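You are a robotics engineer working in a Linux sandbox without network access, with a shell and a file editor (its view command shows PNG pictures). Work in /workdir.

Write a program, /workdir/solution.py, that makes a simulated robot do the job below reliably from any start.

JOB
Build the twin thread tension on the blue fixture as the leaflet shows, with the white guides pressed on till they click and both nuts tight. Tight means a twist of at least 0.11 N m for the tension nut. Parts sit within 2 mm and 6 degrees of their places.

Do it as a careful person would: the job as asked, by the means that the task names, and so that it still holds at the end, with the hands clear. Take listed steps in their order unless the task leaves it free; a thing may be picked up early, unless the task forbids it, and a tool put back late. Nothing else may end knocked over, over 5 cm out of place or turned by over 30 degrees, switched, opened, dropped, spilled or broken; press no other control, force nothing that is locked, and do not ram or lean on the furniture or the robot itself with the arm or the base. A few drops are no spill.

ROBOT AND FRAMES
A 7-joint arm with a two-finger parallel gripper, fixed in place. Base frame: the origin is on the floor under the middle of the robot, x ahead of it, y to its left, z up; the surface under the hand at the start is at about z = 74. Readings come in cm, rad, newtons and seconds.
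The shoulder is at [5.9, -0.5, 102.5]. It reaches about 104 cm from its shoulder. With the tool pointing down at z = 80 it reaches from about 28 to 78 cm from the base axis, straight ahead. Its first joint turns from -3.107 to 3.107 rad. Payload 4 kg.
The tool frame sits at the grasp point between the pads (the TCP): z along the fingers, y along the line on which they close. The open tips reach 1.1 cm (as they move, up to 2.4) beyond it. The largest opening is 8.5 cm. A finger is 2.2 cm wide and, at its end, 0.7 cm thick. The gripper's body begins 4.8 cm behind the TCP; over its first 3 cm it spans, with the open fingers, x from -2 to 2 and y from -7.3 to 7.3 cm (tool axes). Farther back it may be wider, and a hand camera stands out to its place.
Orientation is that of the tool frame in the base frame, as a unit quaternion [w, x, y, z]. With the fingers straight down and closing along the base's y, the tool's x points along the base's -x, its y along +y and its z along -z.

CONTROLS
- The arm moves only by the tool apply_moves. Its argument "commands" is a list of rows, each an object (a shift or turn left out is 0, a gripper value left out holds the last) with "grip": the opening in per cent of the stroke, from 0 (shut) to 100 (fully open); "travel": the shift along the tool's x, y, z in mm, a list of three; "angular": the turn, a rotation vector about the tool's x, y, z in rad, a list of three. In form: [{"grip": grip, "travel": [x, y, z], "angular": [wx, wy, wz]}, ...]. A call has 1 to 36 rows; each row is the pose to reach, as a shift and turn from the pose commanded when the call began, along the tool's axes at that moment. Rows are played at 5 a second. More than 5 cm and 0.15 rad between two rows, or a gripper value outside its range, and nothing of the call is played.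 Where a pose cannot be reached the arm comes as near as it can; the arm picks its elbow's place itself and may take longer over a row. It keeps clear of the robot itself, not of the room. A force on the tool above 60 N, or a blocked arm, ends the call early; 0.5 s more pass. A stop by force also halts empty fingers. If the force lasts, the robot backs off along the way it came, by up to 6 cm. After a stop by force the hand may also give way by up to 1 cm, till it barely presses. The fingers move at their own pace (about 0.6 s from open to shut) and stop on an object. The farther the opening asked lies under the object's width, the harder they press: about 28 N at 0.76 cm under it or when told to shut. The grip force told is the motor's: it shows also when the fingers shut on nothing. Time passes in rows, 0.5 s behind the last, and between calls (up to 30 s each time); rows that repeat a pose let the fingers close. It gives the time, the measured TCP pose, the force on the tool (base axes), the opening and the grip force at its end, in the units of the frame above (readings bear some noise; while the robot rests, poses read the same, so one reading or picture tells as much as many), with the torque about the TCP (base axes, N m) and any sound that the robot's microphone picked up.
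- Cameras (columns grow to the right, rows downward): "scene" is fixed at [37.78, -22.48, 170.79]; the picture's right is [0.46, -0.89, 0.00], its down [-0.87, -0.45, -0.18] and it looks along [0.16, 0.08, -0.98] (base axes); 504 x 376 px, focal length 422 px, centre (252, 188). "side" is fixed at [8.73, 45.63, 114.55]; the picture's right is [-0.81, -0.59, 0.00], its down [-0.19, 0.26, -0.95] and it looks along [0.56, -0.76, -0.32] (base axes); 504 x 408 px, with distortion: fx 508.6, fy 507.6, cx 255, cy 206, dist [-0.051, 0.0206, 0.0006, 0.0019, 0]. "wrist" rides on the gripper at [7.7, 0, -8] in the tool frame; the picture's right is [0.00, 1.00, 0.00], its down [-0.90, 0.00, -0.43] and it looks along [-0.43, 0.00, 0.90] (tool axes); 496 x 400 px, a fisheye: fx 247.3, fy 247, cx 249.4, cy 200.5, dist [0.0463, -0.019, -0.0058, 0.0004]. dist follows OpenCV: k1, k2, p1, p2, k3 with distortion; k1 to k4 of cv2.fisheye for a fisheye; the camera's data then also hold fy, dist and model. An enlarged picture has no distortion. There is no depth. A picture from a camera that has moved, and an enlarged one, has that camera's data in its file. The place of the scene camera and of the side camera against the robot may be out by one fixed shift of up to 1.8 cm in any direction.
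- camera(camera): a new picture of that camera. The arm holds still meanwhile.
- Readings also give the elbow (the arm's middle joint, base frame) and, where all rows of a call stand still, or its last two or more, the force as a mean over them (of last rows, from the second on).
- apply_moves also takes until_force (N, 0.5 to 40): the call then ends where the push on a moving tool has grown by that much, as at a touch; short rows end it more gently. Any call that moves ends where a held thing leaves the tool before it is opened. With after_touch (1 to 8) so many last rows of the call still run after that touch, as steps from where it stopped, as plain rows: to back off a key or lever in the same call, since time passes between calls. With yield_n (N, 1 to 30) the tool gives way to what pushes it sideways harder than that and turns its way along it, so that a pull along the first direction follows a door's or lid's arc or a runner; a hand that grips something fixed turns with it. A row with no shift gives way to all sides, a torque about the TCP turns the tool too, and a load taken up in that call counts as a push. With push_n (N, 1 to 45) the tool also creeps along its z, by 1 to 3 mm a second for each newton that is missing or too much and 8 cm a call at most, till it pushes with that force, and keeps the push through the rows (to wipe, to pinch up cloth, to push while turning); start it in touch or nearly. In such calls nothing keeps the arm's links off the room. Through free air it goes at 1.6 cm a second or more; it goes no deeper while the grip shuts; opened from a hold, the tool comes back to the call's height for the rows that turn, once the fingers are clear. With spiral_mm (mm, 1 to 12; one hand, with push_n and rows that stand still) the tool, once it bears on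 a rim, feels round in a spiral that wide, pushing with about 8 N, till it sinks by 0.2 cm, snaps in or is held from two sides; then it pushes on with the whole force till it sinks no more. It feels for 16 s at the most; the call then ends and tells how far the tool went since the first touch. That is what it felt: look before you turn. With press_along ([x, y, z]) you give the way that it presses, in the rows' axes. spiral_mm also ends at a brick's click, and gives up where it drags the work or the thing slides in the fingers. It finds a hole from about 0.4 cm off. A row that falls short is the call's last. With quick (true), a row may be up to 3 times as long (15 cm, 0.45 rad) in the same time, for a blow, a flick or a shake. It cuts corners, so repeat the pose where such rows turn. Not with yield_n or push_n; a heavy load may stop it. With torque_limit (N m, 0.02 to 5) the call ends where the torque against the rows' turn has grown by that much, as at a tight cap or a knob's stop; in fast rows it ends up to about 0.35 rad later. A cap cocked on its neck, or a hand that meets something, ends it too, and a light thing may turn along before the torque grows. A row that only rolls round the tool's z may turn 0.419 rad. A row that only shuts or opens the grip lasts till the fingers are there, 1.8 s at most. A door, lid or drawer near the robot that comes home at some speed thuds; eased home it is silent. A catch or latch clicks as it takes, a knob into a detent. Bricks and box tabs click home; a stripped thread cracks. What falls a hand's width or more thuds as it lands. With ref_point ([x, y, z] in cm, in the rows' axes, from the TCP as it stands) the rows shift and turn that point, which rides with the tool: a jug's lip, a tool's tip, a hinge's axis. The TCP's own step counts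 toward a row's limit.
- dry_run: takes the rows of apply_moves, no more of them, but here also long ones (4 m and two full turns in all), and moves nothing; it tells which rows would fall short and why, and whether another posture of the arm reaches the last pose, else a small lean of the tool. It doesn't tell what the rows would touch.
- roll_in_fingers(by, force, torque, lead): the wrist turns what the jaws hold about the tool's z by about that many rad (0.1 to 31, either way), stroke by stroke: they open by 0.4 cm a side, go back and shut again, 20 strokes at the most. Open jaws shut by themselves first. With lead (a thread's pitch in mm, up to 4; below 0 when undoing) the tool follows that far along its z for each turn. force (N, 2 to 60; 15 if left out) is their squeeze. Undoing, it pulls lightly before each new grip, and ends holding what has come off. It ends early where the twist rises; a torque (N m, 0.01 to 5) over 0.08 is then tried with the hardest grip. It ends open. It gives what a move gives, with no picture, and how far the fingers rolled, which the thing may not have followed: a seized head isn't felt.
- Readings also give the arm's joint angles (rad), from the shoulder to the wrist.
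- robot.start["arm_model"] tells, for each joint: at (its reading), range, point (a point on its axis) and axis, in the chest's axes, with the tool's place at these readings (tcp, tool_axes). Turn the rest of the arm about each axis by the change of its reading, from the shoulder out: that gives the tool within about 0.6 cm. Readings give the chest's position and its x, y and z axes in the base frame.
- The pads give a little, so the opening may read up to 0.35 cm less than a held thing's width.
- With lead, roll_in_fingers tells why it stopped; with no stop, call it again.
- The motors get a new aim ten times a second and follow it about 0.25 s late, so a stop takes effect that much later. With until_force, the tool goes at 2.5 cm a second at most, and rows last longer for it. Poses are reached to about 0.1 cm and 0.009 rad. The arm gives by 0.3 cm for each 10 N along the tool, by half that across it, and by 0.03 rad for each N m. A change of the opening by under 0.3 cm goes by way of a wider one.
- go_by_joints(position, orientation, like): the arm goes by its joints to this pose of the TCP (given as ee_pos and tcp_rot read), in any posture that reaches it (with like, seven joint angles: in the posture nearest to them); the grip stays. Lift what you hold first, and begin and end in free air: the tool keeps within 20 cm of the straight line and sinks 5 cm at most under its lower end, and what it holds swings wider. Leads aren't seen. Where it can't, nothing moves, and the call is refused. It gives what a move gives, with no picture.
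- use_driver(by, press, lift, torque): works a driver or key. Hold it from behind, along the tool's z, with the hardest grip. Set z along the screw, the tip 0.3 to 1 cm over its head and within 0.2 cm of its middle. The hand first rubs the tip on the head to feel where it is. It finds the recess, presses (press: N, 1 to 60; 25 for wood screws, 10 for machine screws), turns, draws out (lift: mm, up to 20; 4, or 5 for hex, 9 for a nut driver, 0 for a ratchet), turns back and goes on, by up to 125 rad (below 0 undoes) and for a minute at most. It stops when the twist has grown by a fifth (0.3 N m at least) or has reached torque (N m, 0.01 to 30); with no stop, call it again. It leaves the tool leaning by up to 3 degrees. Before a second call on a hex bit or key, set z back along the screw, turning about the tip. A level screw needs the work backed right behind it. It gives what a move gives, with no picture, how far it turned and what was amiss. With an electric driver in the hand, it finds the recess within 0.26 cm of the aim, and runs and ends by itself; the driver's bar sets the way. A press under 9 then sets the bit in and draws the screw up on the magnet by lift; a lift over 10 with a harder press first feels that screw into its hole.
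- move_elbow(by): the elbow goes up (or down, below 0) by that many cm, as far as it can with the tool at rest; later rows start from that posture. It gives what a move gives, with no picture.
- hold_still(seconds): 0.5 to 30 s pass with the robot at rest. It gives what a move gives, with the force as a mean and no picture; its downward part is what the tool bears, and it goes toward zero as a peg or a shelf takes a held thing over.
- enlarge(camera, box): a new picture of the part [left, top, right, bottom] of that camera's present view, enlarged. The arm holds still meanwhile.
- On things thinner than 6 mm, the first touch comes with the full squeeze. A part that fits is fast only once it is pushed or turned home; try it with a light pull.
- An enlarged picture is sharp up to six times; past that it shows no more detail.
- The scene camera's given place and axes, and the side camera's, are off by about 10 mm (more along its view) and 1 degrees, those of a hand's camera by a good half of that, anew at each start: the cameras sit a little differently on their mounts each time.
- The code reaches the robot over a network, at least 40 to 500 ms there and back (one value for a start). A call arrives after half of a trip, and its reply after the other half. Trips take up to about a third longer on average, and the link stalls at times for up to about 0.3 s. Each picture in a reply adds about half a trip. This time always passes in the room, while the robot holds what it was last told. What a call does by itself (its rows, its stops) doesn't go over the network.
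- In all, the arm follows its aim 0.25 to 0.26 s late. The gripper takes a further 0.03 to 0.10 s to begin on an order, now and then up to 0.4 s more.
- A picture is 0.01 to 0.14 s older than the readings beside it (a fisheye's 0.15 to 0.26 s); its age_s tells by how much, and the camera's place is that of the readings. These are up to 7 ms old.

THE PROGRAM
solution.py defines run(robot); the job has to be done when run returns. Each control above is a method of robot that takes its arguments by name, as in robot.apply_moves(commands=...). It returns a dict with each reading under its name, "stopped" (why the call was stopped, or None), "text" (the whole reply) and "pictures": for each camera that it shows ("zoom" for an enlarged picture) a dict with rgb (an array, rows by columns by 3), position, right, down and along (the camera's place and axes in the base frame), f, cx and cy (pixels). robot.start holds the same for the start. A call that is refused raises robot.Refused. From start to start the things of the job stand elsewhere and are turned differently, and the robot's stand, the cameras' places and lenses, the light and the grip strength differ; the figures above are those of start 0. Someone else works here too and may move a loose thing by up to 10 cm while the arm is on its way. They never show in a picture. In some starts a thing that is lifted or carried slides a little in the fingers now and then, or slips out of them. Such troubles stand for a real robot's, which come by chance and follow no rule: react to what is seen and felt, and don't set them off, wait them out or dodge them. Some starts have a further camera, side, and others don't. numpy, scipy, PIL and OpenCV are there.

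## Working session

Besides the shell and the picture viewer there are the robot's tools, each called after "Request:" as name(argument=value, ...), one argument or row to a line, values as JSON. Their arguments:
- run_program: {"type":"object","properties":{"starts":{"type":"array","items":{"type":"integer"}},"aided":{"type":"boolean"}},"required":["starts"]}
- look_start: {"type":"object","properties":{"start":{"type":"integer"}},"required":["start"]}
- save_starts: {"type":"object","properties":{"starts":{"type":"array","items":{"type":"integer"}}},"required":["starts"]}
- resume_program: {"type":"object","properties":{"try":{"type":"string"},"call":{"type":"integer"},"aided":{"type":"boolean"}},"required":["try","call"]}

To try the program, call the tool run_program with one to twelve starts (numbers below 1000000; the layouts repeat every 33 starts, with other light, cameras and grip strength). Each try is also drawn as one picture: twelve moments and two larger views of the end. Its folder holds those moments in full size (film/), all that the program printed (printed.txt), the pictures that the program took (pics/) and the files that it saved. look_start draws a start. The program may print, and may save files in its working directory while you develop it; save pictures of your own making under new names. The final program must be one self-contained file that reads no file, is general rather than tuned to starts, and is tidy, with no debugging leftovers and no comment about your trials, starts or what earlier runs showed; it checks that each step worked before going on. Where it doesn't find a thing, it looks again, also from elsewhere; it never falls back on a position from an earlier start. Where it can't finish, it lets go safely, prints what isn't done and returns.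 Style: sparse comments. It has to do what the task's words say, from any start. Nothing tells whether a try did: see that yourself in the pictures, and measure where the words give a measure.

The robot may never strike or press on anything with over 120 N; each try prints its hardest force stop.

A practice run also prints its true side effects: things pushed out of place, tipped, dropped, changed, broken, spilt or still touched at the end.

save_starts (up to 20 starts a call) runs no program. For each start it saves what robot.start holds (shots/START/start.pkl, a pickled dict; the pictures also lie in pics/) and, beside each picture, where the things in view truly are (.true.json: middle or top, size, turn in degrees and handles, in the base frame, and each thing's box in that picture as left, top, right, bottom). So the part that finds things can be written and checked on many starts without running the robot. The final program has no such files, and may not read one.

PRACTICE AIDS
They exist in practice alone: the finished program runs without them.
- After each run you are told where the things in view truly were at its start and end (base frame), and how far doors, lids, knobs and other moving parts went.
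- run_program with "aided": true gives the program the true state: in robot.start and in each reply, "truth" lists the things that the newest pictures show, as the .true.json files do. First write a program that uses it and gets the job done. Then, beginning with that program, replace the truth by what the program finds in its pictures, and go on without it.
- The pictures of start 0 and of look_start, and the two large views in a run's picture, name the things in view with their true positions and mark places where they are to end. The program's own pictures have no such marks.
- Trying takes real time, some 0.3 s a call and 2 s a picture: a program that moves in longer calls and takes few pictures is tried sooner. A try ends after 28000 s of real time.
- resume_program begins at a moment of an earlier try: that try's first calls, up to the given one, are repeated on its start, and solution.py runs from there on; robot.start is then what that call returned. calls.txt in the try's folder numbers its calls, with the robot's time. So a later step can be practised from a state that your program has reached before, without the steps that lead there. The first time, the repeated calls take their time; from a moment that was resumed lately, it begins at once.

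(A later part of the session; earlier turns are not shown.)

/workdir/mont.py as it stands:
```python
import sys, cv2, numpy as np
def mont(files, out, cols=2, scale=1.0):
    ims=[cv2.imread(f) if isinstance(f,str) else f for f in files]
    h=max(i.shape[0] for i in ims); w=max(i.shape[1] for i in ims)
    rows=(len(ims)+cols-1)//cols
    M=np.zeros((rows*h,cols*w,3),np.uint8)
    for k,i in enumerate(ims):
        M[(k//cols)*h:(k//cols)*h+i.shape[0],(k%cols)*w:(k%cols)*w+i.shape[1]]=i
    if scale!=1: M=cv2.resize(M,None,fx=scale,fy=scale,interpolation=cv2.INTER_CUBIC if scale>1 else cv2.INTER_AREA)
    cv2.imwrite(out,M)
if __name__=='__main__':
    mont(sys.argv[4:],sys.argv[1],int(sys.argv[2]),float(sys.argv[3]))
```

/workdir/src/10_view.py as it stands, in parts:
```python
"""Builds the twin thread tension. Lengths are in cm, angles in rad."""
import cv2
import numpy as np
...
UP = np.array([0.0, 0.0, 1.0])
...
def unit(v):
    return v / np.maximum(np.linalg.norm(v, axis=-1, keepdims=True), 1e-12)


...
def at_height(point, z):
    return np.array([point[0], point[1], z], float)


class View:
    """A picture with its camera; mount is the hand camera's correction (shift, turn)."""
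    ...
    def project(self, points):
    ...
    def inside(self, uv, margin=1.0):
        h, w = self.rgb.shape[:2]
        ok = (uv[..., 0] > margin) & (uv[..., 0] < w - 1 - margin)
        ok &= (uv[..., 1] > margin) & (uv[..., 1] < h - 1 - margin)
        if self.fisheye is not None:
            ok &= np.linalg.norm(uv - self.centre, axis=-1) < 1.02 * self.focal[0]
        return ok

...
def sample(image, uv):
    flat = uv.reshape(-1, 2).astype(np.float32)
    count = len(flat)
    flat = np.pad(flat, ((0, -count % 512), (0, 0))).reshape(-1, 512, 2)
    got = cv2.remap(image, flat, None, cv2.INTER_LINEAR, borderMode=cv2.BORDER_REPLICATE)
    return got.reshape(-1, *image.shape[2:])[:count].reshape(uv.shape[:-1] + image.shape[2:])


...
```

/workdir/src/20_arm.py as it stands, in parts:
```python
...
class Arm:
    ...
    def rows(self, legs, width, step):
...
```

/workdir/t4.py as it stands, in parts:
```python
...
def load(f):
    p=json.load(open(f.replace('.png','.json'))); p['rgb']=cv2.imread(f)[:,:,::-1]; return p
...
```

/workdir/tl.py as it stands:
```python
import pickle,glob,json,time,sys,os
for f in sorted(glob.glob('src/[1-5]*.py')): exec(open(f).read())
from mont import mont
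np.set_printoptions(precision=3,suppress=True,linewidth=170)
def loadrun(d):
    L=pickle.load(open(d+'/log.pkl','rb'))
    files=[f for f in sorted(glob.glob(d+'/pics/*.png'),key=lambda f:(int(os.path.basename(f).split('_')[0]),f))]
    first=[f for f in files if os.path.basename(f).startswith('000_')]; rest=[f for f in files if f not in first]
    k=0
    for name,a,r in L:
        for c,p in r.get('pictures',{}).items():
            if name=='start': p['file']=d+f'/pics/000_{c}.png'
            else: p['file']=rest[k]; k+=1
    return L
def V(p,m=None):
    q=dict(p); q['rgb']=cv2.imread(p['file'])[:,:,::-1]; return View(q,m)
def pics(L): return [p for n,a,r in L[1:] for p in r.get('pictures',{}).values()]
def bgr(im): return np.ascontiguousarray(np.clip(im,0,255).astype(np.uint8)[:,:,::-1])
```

View /workdir/tmp/a.png

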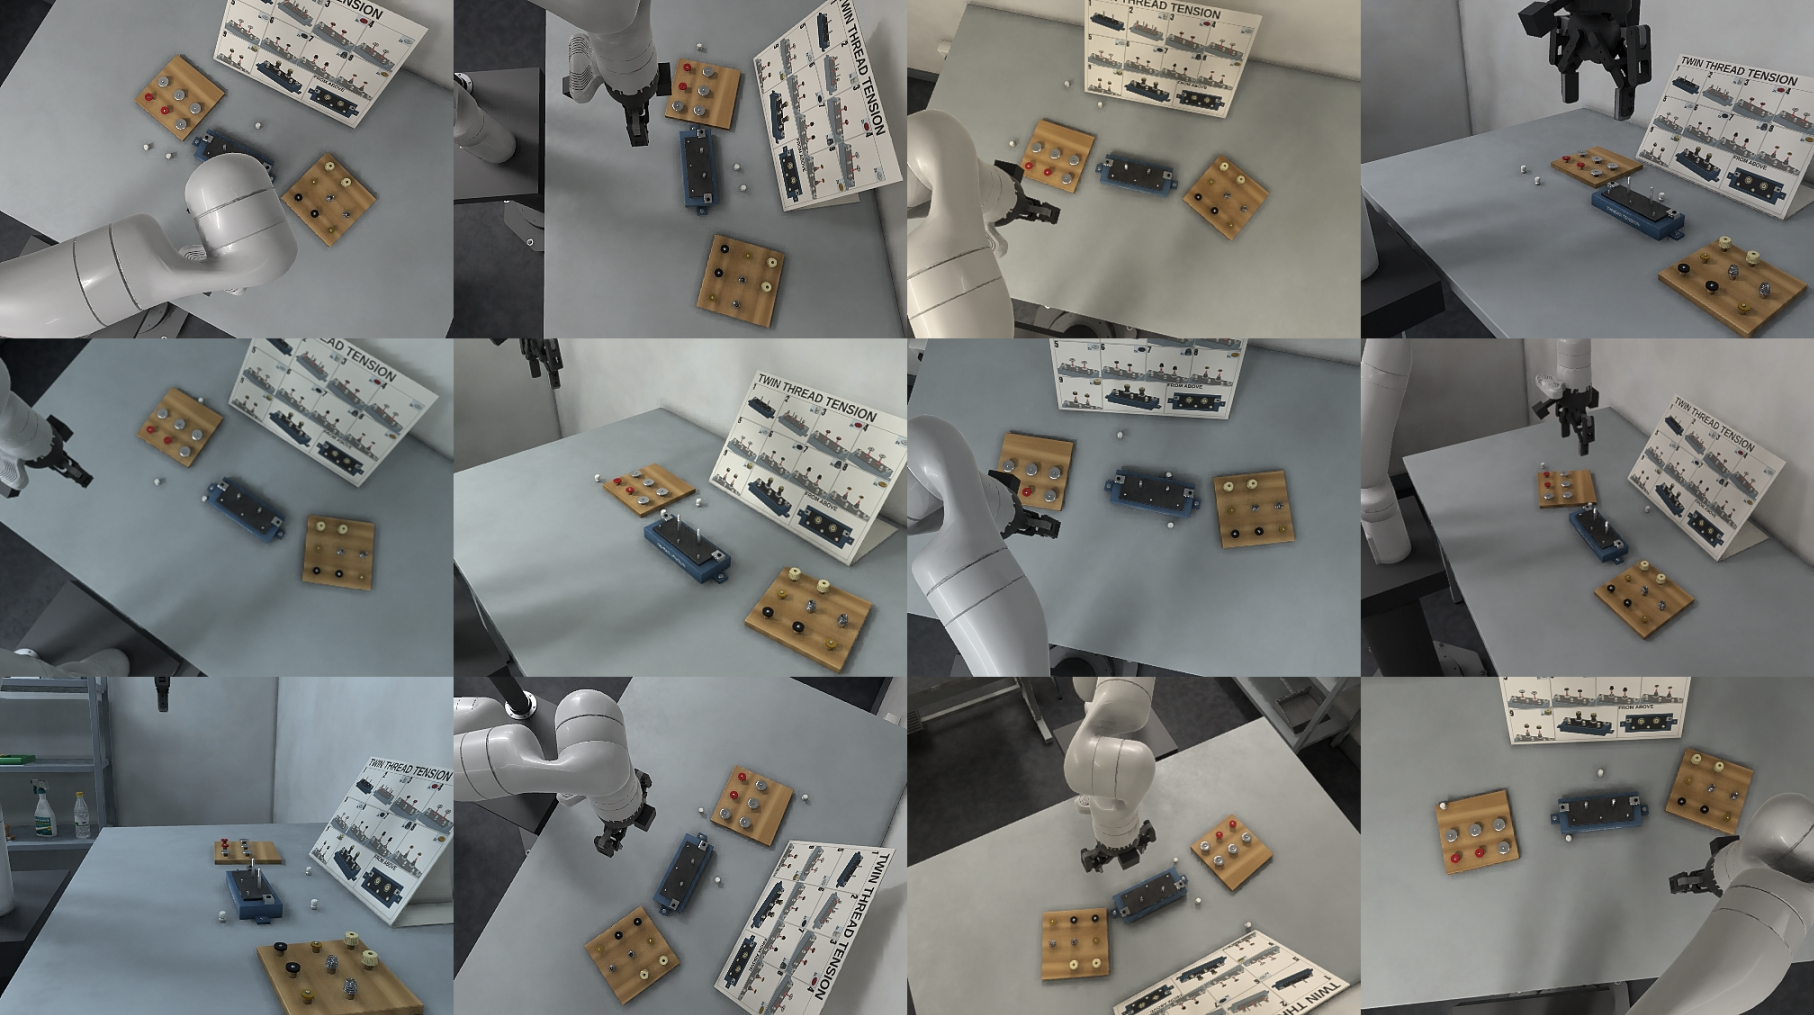

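View /workdir/tmp/b.png

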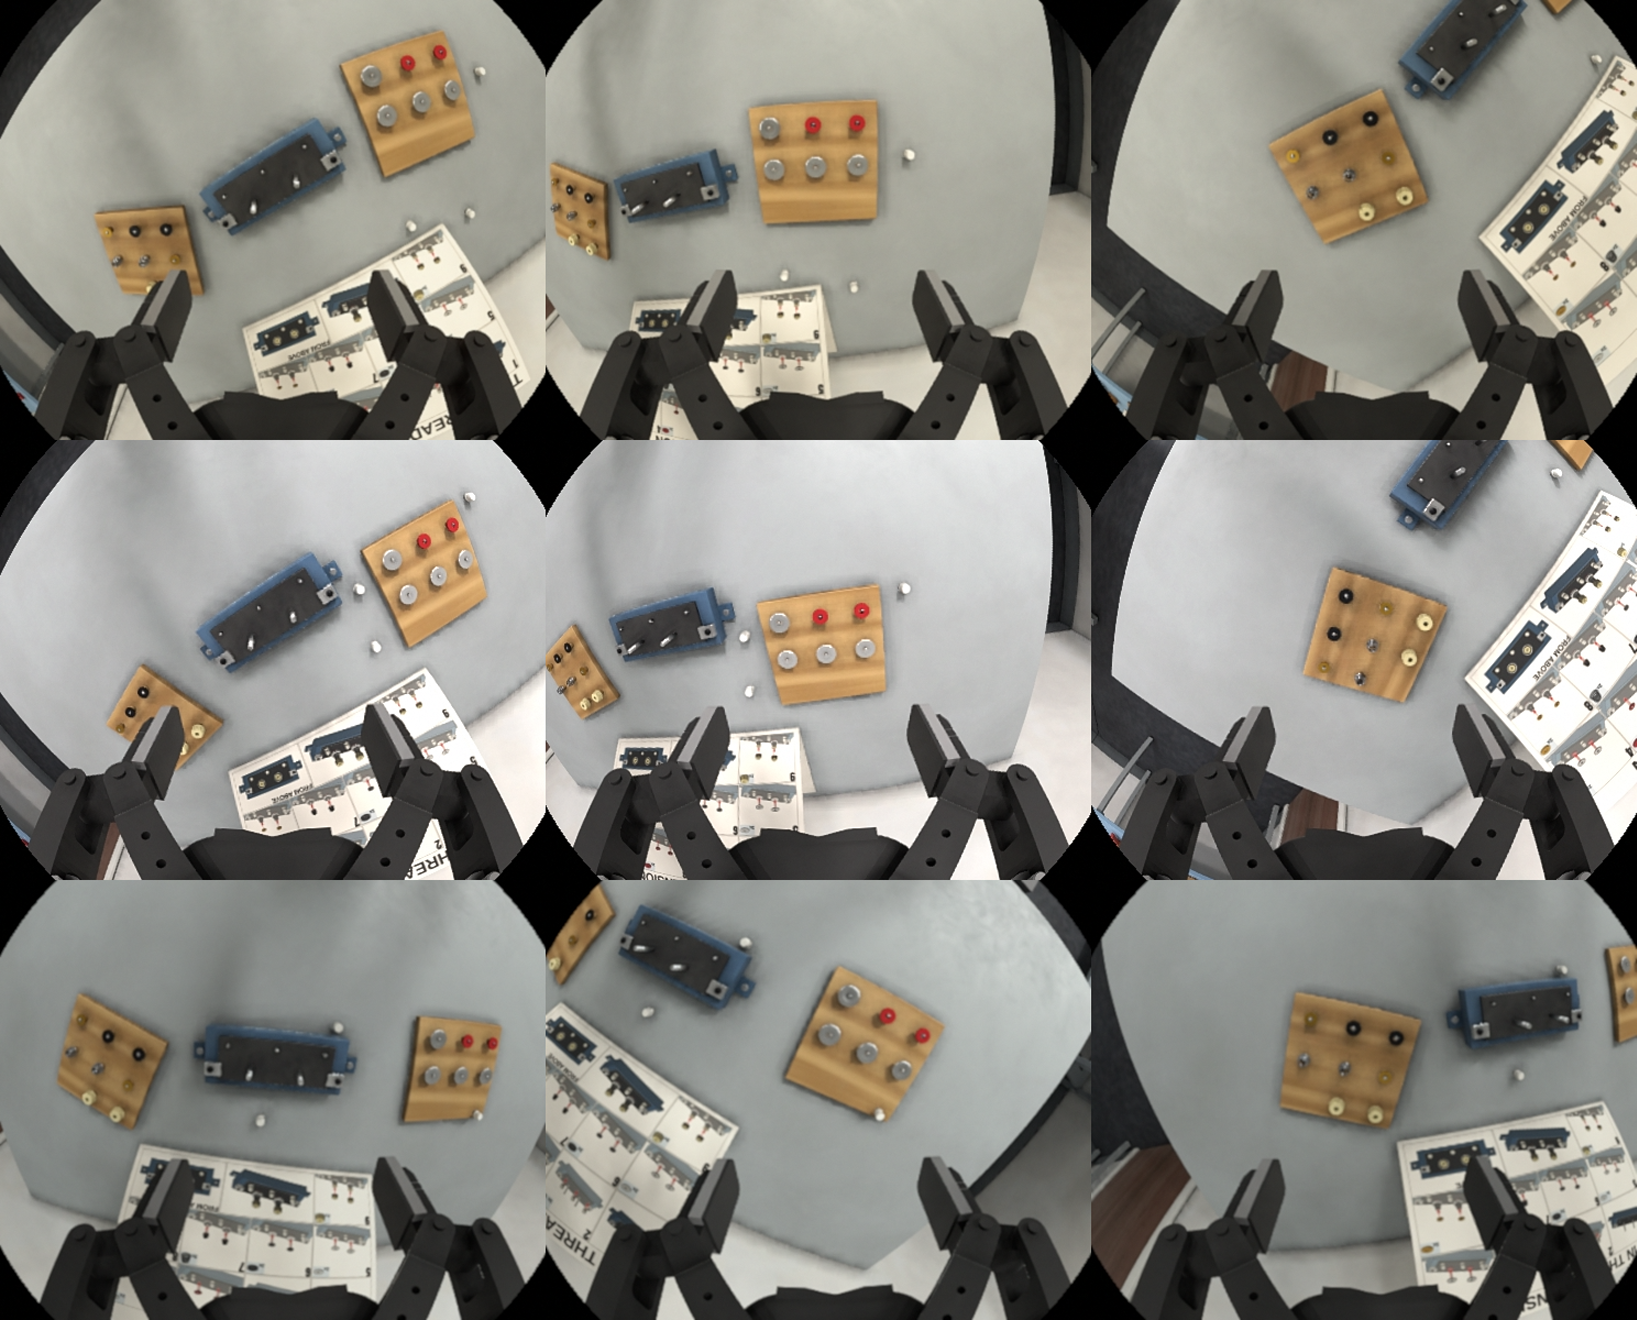

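```bash
cd /workdir; cat > src/16_parts.py <<'EOF'


class Part(NamedTuple):
    """A round part; its outline is rings (radius, height, side seen) and flanks (radius, height, radius, height)."""
    name: str
    radius: float
    height: float
    girth: float
    reach: float
    seat: float
    rings: tuple
    flanks: tuple = ()


ALL, NEAR, FAR = (0.0, np.pi), (0.0, 1.35), (np.pi, 1.35)
GUIDE = Part('guide', 0.65, 1.8, 1.27, -0.4, 0.0,
             ((0.48, 1.8, ALL), (0.65, 0.08, NEAR), (0.65, 0.85, NEAR)), ((0.65, 0.9, 0.65, 1.5), (0.65, 0.1, 0.65, 0.4)))
FELT = Part('felt washer', 1.05, 0.35, 2.04, 0.55, 0.0, ((1.05, 0.35, ALL), (1.05, 0.0, NEAR), (0.33, 0.35, ALL)))
DISC = Part('tension disc', 1.4, 0.33, 2.69, 0.55, 0.35, ((1.4, 0.15, ALL), (0.33, 0.33, ALL)))
CUP = Part('spring cup', 1.0, 0.5, 1.9, 0.5, 1.0, ((1.0, 0.5, FAR), (1.0, 0.0, NEAR), (0.33, 0.4, ALL)))
SPRING = Part('spring', 0.9, 1.4, 1.69, 0.5, 1.4, ((0.65, 1.35, FAR), (0.9, 0.05, NEAR)), ((0.88, 0.1, 0.66, 1.3),))
WASHER = Part('stop washer', 0.85, 0.3, 1.62, 0.55, 2.8, ((0.85, 0.3, ALL), (0.85, 0.0, NEAR), (0.33, 0.3, ALL)))
NUT = Part('nut', 1.1, 1.35, 2.07, 0.3, 3.1, ((1.0, 1.35, ALL), (1.1, 0.1, NEAR), (0.36, 1.35, ALL)), ((1.1, 0.1, 1.1, 1.2),))
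EOF
cat > src/32_outline.py <<'EOF'


def outline(part, axis, eye):
    """Points and tangents of the edges seen from the direction eye, relative to the part's foot."""
    front = unit(eye - axis * (eye @ axis) + 1e-6)
    side = np.cross(axis, front)
    points, tangents = [], []
    for radius, height, (middle, half) in part.rings:
        count = int(6 + 9 * half * radius ** 0.5)
        angle = middle + half * np.linspace(-1, 1, 2 * count + 1)[1::2, None]
        points.append(height * axis + radius * (np.cos(angle) * front + np.sin(angle) * side))
        tangents.append(np.cos(angle) * side - np.sin(angle) * front)
    for low_radius, low, high_radius, high in part.flanks:
        for sign in (-1, 1):
            start, end = low * axis + sign * low_radius * side, high * axis + sign * high_radius * side
            count = int(1 + 8 * (high - low) * abs(eye @ front))
            points.append(start + (np.arange(count)[:, None] + 0.5) / count * (end - start))
            tangents.append(np.tile(unit(end - start), (count, 1)))
    return np.vstack(points), np.vstack(tangents)


class Edges:
    """The thin edges of a view, each with its doubled direction, at a rough and a fine blur."""

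    def __init__(self, view, near):
        self.view = view
        self.scale = view.focal[0] / ((near - view.position) @ view.axes[:, 2])
        image = cv2.GaussianBlur(np.sqrt(view.rgb + 12), (0, 0), max(0.9, 0.016 * self.scale))
        gx, gy = cv2.Sobel(image, cv2.CV_32F, 1, 0), cv2.Sobel(image, cv2.CV_32F, 0, 1)
        doubled = np.dstack([(gx * gx - gy * gy).sum(-1), 2 * (gx * gy).sum(-1)])
        power = np.linalg.norm(doubled, axis=-1) + 1e-9
        across = 0.5 * np.arctan2(doubled[..., 1], doubled[..., 0])
        step = np.dstack([np.cos(across), np.sin(across)])
        pixels = np.dstack(np.indices(power.shape)[::-1])
        ridge = (power >= sample(power, pixels + step)) & (power > sample(power, pixels - step))
        thin = doubled * (ridge / (power + 0.15 + 12 * np.percentile(power, 30)))[..., None]
        self.fields = {blur: cv2.GaussianBlur(thin, (0, 0), max(0.9, blur * self.scale)) * 2.5 * max(0.9, blur * self.scale)
                       for blur in (0.05, 0.02)}

    def score(self, part, feet, axis, blur=0.02):
        """How well the part's outline fits at each of the feet, from 0 to about 1."""
        middle = feet.mean(0)
        points, tangents = outline(part, axis, unit(self.view.position - middle))
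        way = unit(self.view.project(middle + points + 0.01 * tangents) - self.view.project(middle + points))
        wanted = np.stack([way[:, 1] ** 2 - way[:, 0] ** 2, -2 * way[:, 0] * way[:, 1]], -1)
        uv = self.view.project(feet[:, None] + points)
        agree = np.clip((sample(self.fields[blur], uv) * wanted).sum(-1), -0.2, 1) * self.view.inside(uv)
        return agree.mean(-1)


def lattice(reach, step):
    ticks = np.arange(-round(reach / step), round(reach / step) + 1) * step
    return np.stack(np.meshgrid(ticks, ticks), -1).reshape(-1, 2)


def place_outline(edges, part, guess, axis, plane, reach):
    """Best (score, foot) within reach of the guess, shifting along the plane's two rows."""
    feet = guess + lattice(reach, 0.06) @ plane
    rough, best = edges.score(part, feet, axis, 0.05), (-1.0, guess)
    for _ in range(3):
        foot = feet[rough.argmax()]
        rough[np.linalg.norm(feet - foot, axis=1) < 0.15] = -1
        near = foot + lattice(0.07, 0.01) @ plane
        fine = edges.score(part, near, axis)
        if fine.max() > best[0]:
            best = fine.max(), near[fine.argmax()]
    return best
EOF
sed -i 's/^import cv2/from typing import NamedTuple\n\nimport cv2/' src/10_view.py
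cat >> tl.py <<'EOF'
def draw(view,part,foot,axis=UP,im=None,col=(0,255,0)):
    im=bgr(view.rgb) if im is None else im
    p,t=outline(part,axis,unit(view.position-foot))
    for u in view.project(foot+p): cv2.circle(im,(int(round(u[0]*8)),int(round(u[1]*8))),12,col,-1,cv2.LINE_AA,3)
    return im
def text(im,s,y=18,col=(0,255,255)):
    cv2.putText(im,s,(4,y),0,.55,(0,0,0),3); cv2.putText(im,s,(4,y),0,.55,col,1); return im
EOF
cat > t8.py <<'EOF'
exec(open('tl.py').read())
h=np.array([.3535,-.301,.4415,-.0021,.0017,-.0018])
D=[]
for run in ('006','008'):
    L=pickle.load(open(f'runs/{run}_start0/log.pkl','rb'))
    last=None
    for name,k,r,P in L:
        if 'ee_pos' in r: last=r
        if name=='enlarge' and k['camera']=='wrist':
            D.append((run,P['zoom'],last)); print(len(D)-1,run,last['ee_pos'],last['grip_width'])
pickle.dump(D,open('tmp/close0.pkl','wb'))
EOF
python3 t8.py; cat start0/pics/000_scene.json | head -c 600; cat shots/0/pics/000_scene.true.json | head -c 1500
```

```text
0 006 [49.66, 0.28, 77.06] 2.26
1 006 [49.68, 0.29, 86.93] 1.27
2 006 [54.42, -15.0, 81.51] 1.27
3 006 [59.54, 6.76, 78.59] 3.09
4 006 [59.43, 6.76, 86.16] 2.04
5 006 [57.21, -11.9, 84.0] 2.04
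6 006 [57.22, -11.89, 82.12] 2.04
7 006 [58.22, 1.29, 78.58] 3.87
8 006 [58.28, 1.22, 87.23] 2.68
9 006 [57.12, -11.88, 83.99] 2.68
10 006 [57.23, -11.93, 79.88] 2.68
11 008 [63.63, -0.12, 78.68] 3.8
12 008 [63.51, -0.28, 86.81] 2.7
13 008 [57.29, -11.88, 84.15] 2.7
14 008 [57.29, -12.0, 83.85] 2.7
15 008 [54.83, -33.64, 78.81] 3.01
16 008 [54.98, -33.5, 87.08] 1.9
17 008 [57.23, -11.94, 84.19] 1.9
18 008 [57.24, -11.9, 80.55] 1.9
19 008 [58.21, -40.87, 78.71] 2.83
20 008 [58.15, -40.76, 86.96] 1.69
21 008 [57.21, -11.94, 83.99] 1.69
22 008 [57.22, -11.95, 82.14] 1.65
23 008 [60.12, -35.47, 78.68] 2.66
24 008 [60.01, -35.57, 86.97] 1.62
25 008 [57.16, -11.94, 84.15] 1.62
26 008 [57.22, -11.94, 82.2] 1.62
27 008 [63.48, -42.53, 79.02] 3.26
28 008 [63.43, -42.3, 86.92] 2.07
29 008 [57.13, -11.97, 84.31] 2.07
{"position": [37.78, -22.48, 170.79], "right": [0.4603, -0.8878, 0.0], "down": [-0.8726, -0.4524, -0.1843], "along": [0.1636, 0.0848, -0.9829], "f": 422.4, "cx": 252.0, "cy": 188.0, "age_s": 0.12}{"time_s": 0.0, "things": [{"name": "felt washer", "centre": [59.5, 6.7, 76.6], "size": [2.1, 2.0, 0.4], "yaw": -104.0, "tilt": 0, "foot_top_z": [76.4, 76.7], "box": [178, 118, 188, 127]}, {"name": "felt washer", "centre": [60.8, 12.1, 76.6], "size": [2.1, 2.0, 0.4], "yaw": -104.0, "tilt": 0, "foot_top_z": [76.4, 76.7], "box": [161, 103, 170, 112]}, {"name": "tension disc", "centre": [63.6, -0.1, 76.6], "size": [2.8, 2.7, 0.3], "yaw": -104.0, "tilt": 0, "foot_top_z": [76.4, 76.7], "box": [211, 114, 223, 126]}, {"name": "tension disc", "centre": [64.9, 5.4, 76.6], "size": [2.8, 2.7, 0.3], "yaw": -104.0, "tilt": 0, "foot_top_z": [76.4, 76.7], "box": [193, 100, 205, 111]}, {"name": "tension disc", "centre": [66.2, 10.8, 76.6], "size": [2.8, 2.7, 0.3], "yaw": -104.0, "tilt": 0, "foot_top_z":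 [76.4, 76.7], "box": [175, 85, 187, 96]}, {"name": "tension disc", "centre": [58.2, 1.2, 76.6], "size": [2.8, 2.7, 0.3], "yaw": -104.0, "tilt": 0, "foot_top_z": [76.4, 76.7], "box": [195, 132, 207, 144]}, {"name": "spring cup", "centre": [52.9, -38.9, 76.6], "size": [2.0, 1.9, 0.5], "yaw": -109.0, "tilt": 0, "foot_top_z": [76.4, 76.9], "box": [345, 233, 354, 242]}, {"name": "spring cup", "centre": [54.8, -33.6, 76.6], "size": [2.0, 1.9, 0.5], "yaw": -109.0, "tilt": 0, "foot_top_z": [76.4, 76.9], "box": [327, 215, 336, 224]}, {"name": "tension spring", "centre": [56.4, -46.1, 77.1], "size": [1.8, 1.7, 1.4], "yaw": -109.0, "tilt": 0, "foot_top_z": [76.4, 77.8], "box": [381, 234, 390, 242]}, {"n
```

```bash
cd /workdir; cat > t8.py <<'EOF'
exec(open('tl.py').read())
h=np.array([.3535,-.301,.4415,-.0021,.0017,-.0018])
D=pickle.load(open('tmp/close0.pkl','rb'))
LEVEL=np.eye(3)[:2]
sets=[(GUIDE,0,74.0,[1,2]),(FELT,3,76.4,[4,5]),(DISC,7,76.4,[8,9]),(DISC,11,76.4,[12,13]),(CUP,15,76.4,[16,17]),(SPRING,19,76.4,[20,21]),(WASHER,23,76.4,[24,25]),(NUT,27,76.4,[28,29])]
ims=[]
for part,k,z,hs in sets:
    _,p,r=D[k]; v=View(p,h); g=at_height(r['ee_pos'],z); t=time.time(); e=Edges(v,g); t1=time.time()
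    s,f=place_outline(e,part,g,UP,LEVEL,.5); t2=time.time()
    R=Rotation.from_quat(np.roll(r['tcp_rot'],-1)).as_matrix(); loc=R.T@(f-r['ee_pos'])
    print(part.name,round(s,2),f,loc,round(t1-t,2),round(t2-t1,2))
    ims.append(text(draw(v,part,f),f'{s:.2f}'))
    for ring in part.rings:
        best=max((e.score(part._replace(rings=((ring[0]+dr,ring[1]+dh,ring[2]),),flanks=()),f[None],UP)[0],round(ring[0]+dr,2),round(ring[1]+dh,2)) for dr in np.arange(-.08,.081,.01) for dh in (np.arange(-.1,.101,.02) if ring[2]==ALL else [0]))
        print('    ring',ring[:2],np.round(best,2))
    for j in hs:
        _,p,r=D[j]; v=View(p,h); R=Rotation.from_quat(np.roll(r['tcp_rot'],-1)).as_matrix(); g=r['ee_pos']+R@loc
        e=Edges(v,g); s,f2=place_outline(e,part,g,UP,R.T[:2],.5)
        ray=unit(f2-v.position); sc=[place_outline(e,part,f2+ray*d,UP,R.T[:2],.06)[0] for d in np.arange(-.6,.61,.15)]
        print('  hand',round(s,2),R.T@(f2-r['ee_pos']),np.round(sc,2))
        if j==hs[1]: ims.append(text(draw(v,part,f2),f'{s:.2f}'))
mont(ims,'tmp/a.png',4,.9)
EOF
python3 t8.py
```

```text
guide 0.65 [49.56  0.28 74.  ] [0.1   0.018 3.06 ] 0.13 0.02
    ring (0.48, 1.8) [0.83 0.5  1.8 ]
    ring (0.65, 0.08) [0.99 0.65 0.08]
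    ring (0.65, 0.85) [0.75 0.58 0.85]
  hand 0.55 [0.01  0.008 3.06 ] [0.41 0.49 0.59 0.62 0.55 0.49 0.48 0.5  0.46]
  hand 0.6 [0.02  0.038 3.06 ] [0.43 0.44 0.54 0.62 0.6  0.52 0.48 0.5  0.48]
felt washer 0.65 [59.4   6.68 76.4 ] [ 0.135 -0.089  2.19 ] 0.06 0.01
    ring (1.05, 0.35) [0.95 1.04 0.33]
    ring (1.05, 0.0) [0.85 0.98 0.  ]
    ring (0.33, 0.35) [0.95 0.33 0.37]
  hand 0.43 [ 0.035 -0.019  2.19 ] [0.33 0.33 0.35 0.39 0.43 0.48 0.54 0.6  0.61]
  hand 0.46 [0.005 0.011 2.19 ] [0.35 0.37 0.38 0.41 0.46 0.53 0.57 0.61 0.6 ]
tension disc 0.77 [58.18  1.22 76.4 ] [ 0.044 -0.066  2.18 ] 0.08 0.02
    ring (1.4, 0.15) [0.89 1.4  0.15]
    ring (0.33, 0.33) [0.73 0.34 0.23]
  hand 0.5 [0.134 0.004 2.18 ] [0.54 0.51 0.5  0.5  0.5  0.54 0.54 0.51 0.49]
  hand 0.53 [0.094 0.014 2.18 ] [0.54 0.56 0.56 0.53 0.53 0.52 0.53 0.52 0.51]
tension disc 0.79 [63.62 -0.07 76.4 ] [0.006 0.05  2.28 ] 0.09 0.02
    ring (1.4, 0.15) [0.9  1.4  0.15]
    ring (0.33, 0.33) [0.81 0.34 0.23]
  hand 0.5 [-0.034  0.03   2.28 ] [0.51 0.53 0.5  0.48 0.5  0.54 0.57 0.55 0.52]
  hand 0.53 [-0.044  0.01   2.28 ] [0.53 0.58 0.58 0.55 0.53 0.55 0.52 0.53 0.53]
spring cup 0.69 [ 54.74 -33.64  76.4 ] [ 0.104 -0.009  2.409] 0.08 0.02
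    ring (1.0, 0.5) [0.98 0.98 0.5 ]
    ring (1.0, 0.0) [0.78 0.93 0.  ]
    ring (0.33, 0.4) [0.97 0.33 0.42]
  hand 0.53 [ 0.094 -0.019  2.409] [0.34 0.35 0.39 0.46 0.53 0.6  0.7  0.75 0.71]
  hand 0.55 [0.054 0.041 2.409] [0.34 0.35 0.4  0.47 0.55 0.61 0.72 0.76 0.7 ]
spring 0.71 [ 58.12 -40.76  76.4 ] [0.099 0.106 2.31 ] 0.08 0.01
    ring (0.65, 1.35) [0.94 0.64 1.35]
    ring (0.9, 0.05) [0.45 0.89 0.05]
  hand 0.51 [-0.151  0.036  2.31 ] [0.41 0.42 0.46 0.49 0.52 0.54 0.53 0.64 0.7 ]
  hand 0.5 [-0.061  0.056  2.31 ] [0.4  0.42 0.45 0.48 0.5  0.51 0.52 0.54 0.62]
stop washer 0.83 [ 60.02 -35.48  76.4 ] [ 0.105 -0.001  2.28 ] 0.08 0.01
    ring (0.85, 0.3) [0.95 0.85 0.28]
    ring (0.85, 0.0) [0.96 0.83 0.  ]
    ring (0.33, 0.3) [0.82 0.34 0.3 ]
  hand 0.59 [0.175 0.009 2.28 ] [0.33 0.37 0.42 0.5  0.59 0.69 0.75 0.74 0.67]
  hand 0.67 [0.125 0.019 2.28 ] [0.34 0.38 0.46 0.56 0.67 0.76 0.79 0.75 0.67]
nut 0.49 [ 63.5 -42.6  76.4] [-0.02  -0.054  2.62 ] 0.08 0.02
    ring (1.0, 1.35) [0.68 0.99 1.25]
    ring (1.1, 0.1) [0.93 1.1  0.1 ]
    ring (0.36, 1.35) [0.91 0.33 1.35]
  hand 0.45 [-0.09   0.066  2.62 ] [0.35 0.34 0.34 0.4  0.45 0.46 0.48 0.49 0.45]
  hand 0.41 [-0.    -0.004  2.62 ] [0.35 0.35 0.33 0.36 0.41 0.45 0.46 0.5  0.46]
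```

View /workdir/tmp/a.png

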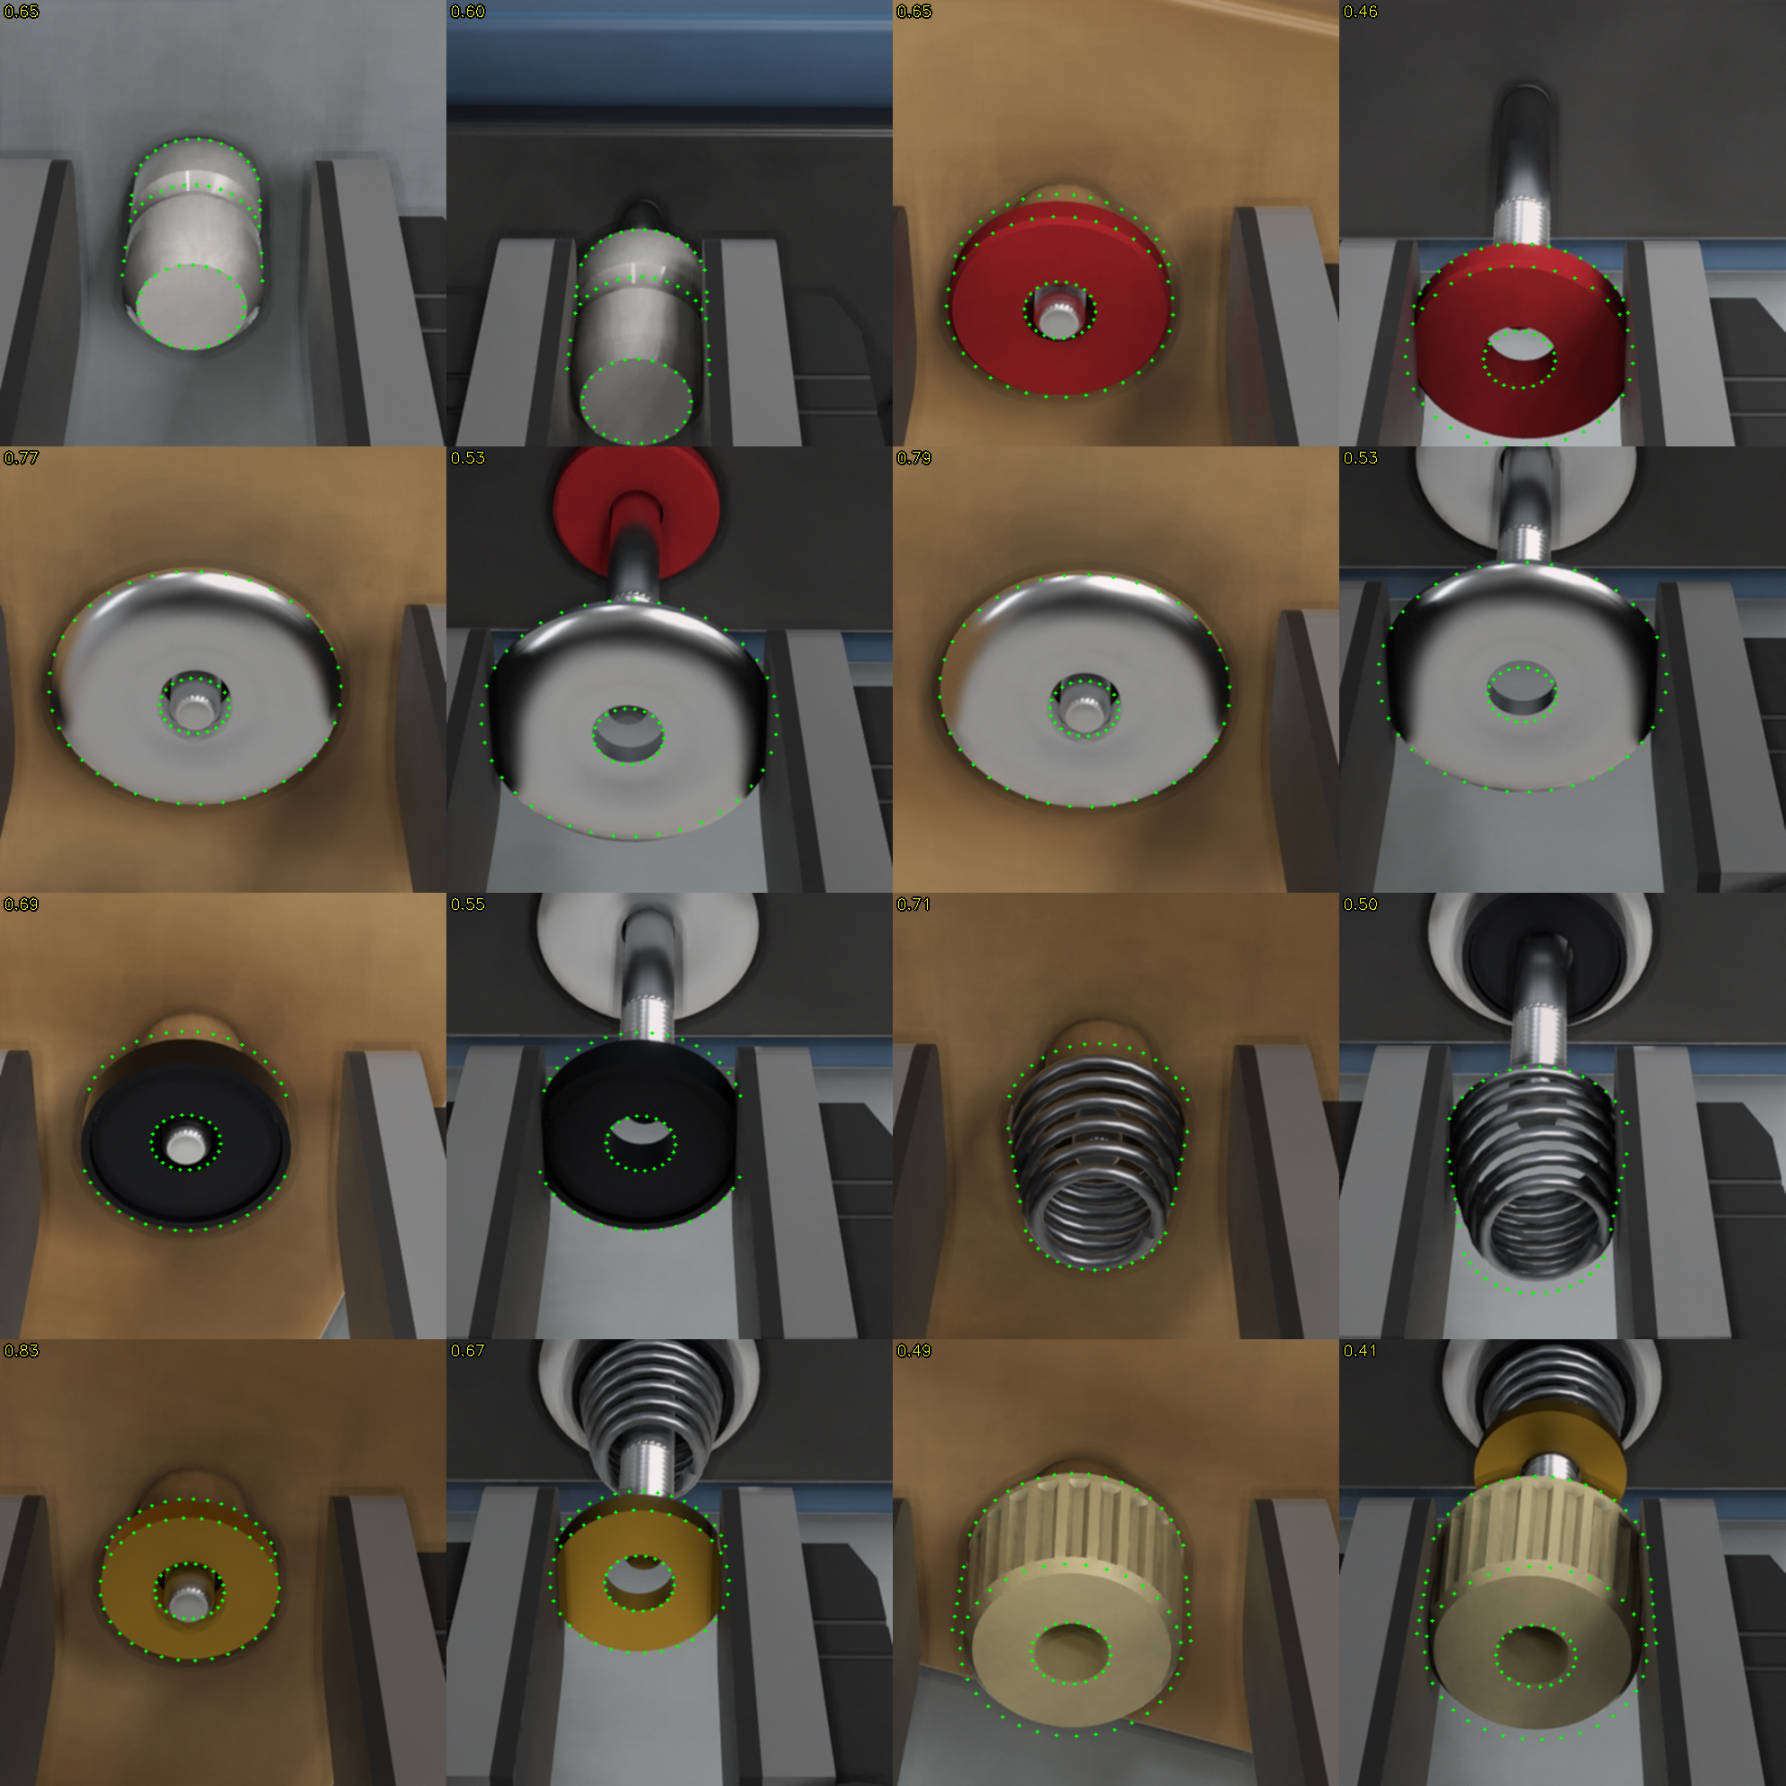

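```bash
cd /workdir; cat > t9.py <<'EOF'
exec(open('tl.py').read())
h=np.array([.3535,-.301,.4415,-.0021,.0017,-.0018])
D=pickle.load(open('tmp/close0.pkl','rb'))
LEVEL=np.eye(3)[:2]
ST=np.array([57.201,-11.903,0])
P=lambda base,rings,fl=(): base._replace(rings=rings,flanks=fl)
sets=[(P(GUIDE,((.5,1.8,ALL),(.65,.08,NEAR),(.62,.88,NEAR),(.62,.42,NEAR))),[(0,74.0,[1,2])]),
(P(FELT,((1.02,.35,ALL),(1.02,.03,NEAR),(.33,.35,ALL))),[(3,76.4,[4,5,6])]),
(P(DISC,((1.4,.15,NEAR),(1.4,.15,FAR),(.34,.23,ALL))),[(7,76.4,[8,9,10]),(11,76.4,[12,13,14])]),
(P(CUP,((.96,.5,ALL),(.96,.03,NEAR),(.33,.4,ALL))),[(15,76.4,[16,17,18])]),
(P(SPRING,((.62,1.35,FAR),(.86,.1,NEAR),(.5,1.3,ALL))),[(19,76.4,[20,21,22])]),
(P(WASHER,((.83,.3,ALL),(.83,0,NEAR),(.33,.3,ALL))),[(23,76.4,[24,25,26])]),
(P(NUT,((.93,1.35,ALL),(1.08,.1,NEAR),(.33,1.35,ALL),(1.08,1.2,NEAR))),[(27,76.4,[28,29])])]
ims=[]
for part,groups in sets:
    E=[]
    for k,z,hs in groups:
        dz=D[k][2]['ee_pos'][2]-z
        for j in [k]+hs:
            _,p,r=D[j]; v=View(p,h); g=np.array(r['ee_pos'])-[0,0,dz]; E.append([Edges(v,g),g,j,r])
    for it in range(4):
        for e in E: s,e[1]=place_outline(e[0],part,e[1],UP,LEVEL,.24 if it==0 else .06)
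        rings=list(part.rings); sc=[]
        for i,ring in enumerate(rings):
            dhs=np.arange(-.04,.041,.01) if (ring[2]==ALL and i>0) else [0]
            best=max((np.mean([e[0].score(P(part,((ring[0]+dr,ring[1]+dh,ring[2]),)),e[1][None],UP)[0] for e in E]),ring[0]+dr,ring[1]+dh) for dr in np.arange(-.04,.041,.005) for dh in dhs)
            rings[i]=(round(best[1],3),round(best[2],3),ring[2]); sc.append(best[0])
        part=P(part,tuple(rings))
    print(part.name,[(float(r[0]),float(r[1])) for r in part.rings],np.round(sc,2))
    for e in E:
        r=e[3]; R=Rotation.from_quat(np.roll(r['tcp_rot'],-1)).as_matrix()
        print('   ',e[2],round(e[0].score(part,e[1][None],UP)[0],2),e[1],R.T@(e[1]-r['ee_pos']),(e[1]-ST)[:2] if abs(e[1]-ST)[:2].max()<1 else '')
    ims+= [draw(e[0].view,part,e[1]) for e in (E[0],E[-1])]
mont(ims,'tmp/a.png',5,.75)
EOF
python3 t9.py
```

```text
guide [(0.5, 1.8), (0.66, 0.08), (0.57, 0.88), (0.675, 0.42)] [0.84 0.89 0.7  0.26]
    0 0.74 [49.57  0.28 74.  ] [0.09  0.018 3.06 ] 
    1 0.65 [49.69  0.27 83.87] [-0.01  -0.002  3.06 ] 
    2 0.69 [ 54.4  -14.99  78.45] [0.02  0.028 3.06 ] 
felt washer [(0.99, 0.35), (1.03, 0.03), (0.335, 0.35)] [0.69 0.93 0.65]
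    3 0.88 [59.43  6.68 76.4 ] [ 0.105 -0.089  2.19 ] 
    4 0.71 [59.35  6.75 83.97] [ 0.076 -0.019  2.19 ] 
    5 0.74 [ 57.15 -11.88  81.81] [0.056 0.011 2.19 ] [-0.051  0.023]
    6 0.62 [ 57.18 -11.88  79.93] [0.036 0.006 2.19 ] [-0.021  0.023]
tension disc [(1.4, 0.15), (1.4, 0.15), (0.335, 0.23)] [0.79 0.81 0.86]
    7 0.85 [58.18  1.22 76.4 ] [ 0.044 -0.066  2.18 ] 
    8 0.82 [58.23  1.22 85.05] [0.054 0.004 2.18 ] 
    9 0.83 [ 57.08 -11.87  81.81] [0.044 0.014 2.18 ] [-0.121  0.033]
    10 0.64 [ 57.19 -11.94  77.7 ] [ 0.044 -0.006  2.18 ] [-0.011 -0.037]
    11 0.88 [63.62 -0.07 76.4 ] [0.006 0.05  2.28 ] 
    12 0.83 [63.6  -0.27 84.53] [-0.095  0.015  2.28 ] 
    13 0.84 [ 57.34 -11.87  81.87] [-0.05  0.01  2.28] [0.139 0.033]
    14 0.85 [ 57.37 -11.98  81.57] [-0.084  0.02   2.28 ] [ 0.169 -0.077]
spring cup [(0.915, 0.5), (0.955, 0.03), (0.34, 0.41)] [0.63 0.85 0.73]
    15 0.83 [ 54.75 -33.64  76.4 ] [ 0.094 -0.009  2.409] 
    16 0.74 [ 54.91 -33.52  84.67] [ 0.08  -0.029  2.41 ] 
    17 0.7 [ 57.19 -11.9   81.78] [0.054 0.03  2.41 ] [-0.011  0.003]
    18 0.58 [ 57.16 -11.85  78.14] [0.094 0.045 2.41 ] [-0.041  0.053]
spring [(0.62, 1.35), (0.74, 0.1), (0.485, 1.27)] [0.84 0.81 0.71]
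    19 0.88 [ 58.14 -40.75  76.4 ] [0.079 0.116 2.31 ] 
    20 0.76 [ 58.17 -40.66  84.65] [-0.011  0.095  2.31 ] 
    21 0.78 [ 57.15 -11.83  81.68] [0.073 0.106 2.31 ] [-0.051  0.073]
    22 0.67 [ 57.18 -11.87  79.83] [0.049 0.071 2.31 ] [-0.021  0.033]
stop washer [(0.84, 0.3), (0.82, 0.0), (0.335, 0.29)] [0.75 0.9  0.76]
    23 0.89 [ 60.01 -35.48  76.4 ] [ 0.115 -0.001  2.28 ] 
    24 0.81 [ 59.84 -35.57  84.69] [0.175 0.009 2.28 ] 
    25 0.83 [ 57.04 -11.93  81.87] [0.125 0.019 2.28 ] [-0.161 -0.027]
    26 0.63 [ 57.11 -11.92  79.92] [0.119 0.024 2.279] [-0.091 -0.017]
nut [(0.895, 1.35), (1.085, 0.1), (0.33, 1.36), (0.96, 1.2)] [0.82 0.81 0.92 0.36]
    27 0.82 [ 63.49 -42.59  76.4 ] [-0.01  -0.044  2.62 ] 
    28 0.73 [ 63.51 -42.28  84.3 ] [-0.08   0.036  2.62 ] 
    29 0.72 [ 57.11 -12.01  81.69] [ 0.02 -0.03  2.62] [-0.091 -0.107]
```

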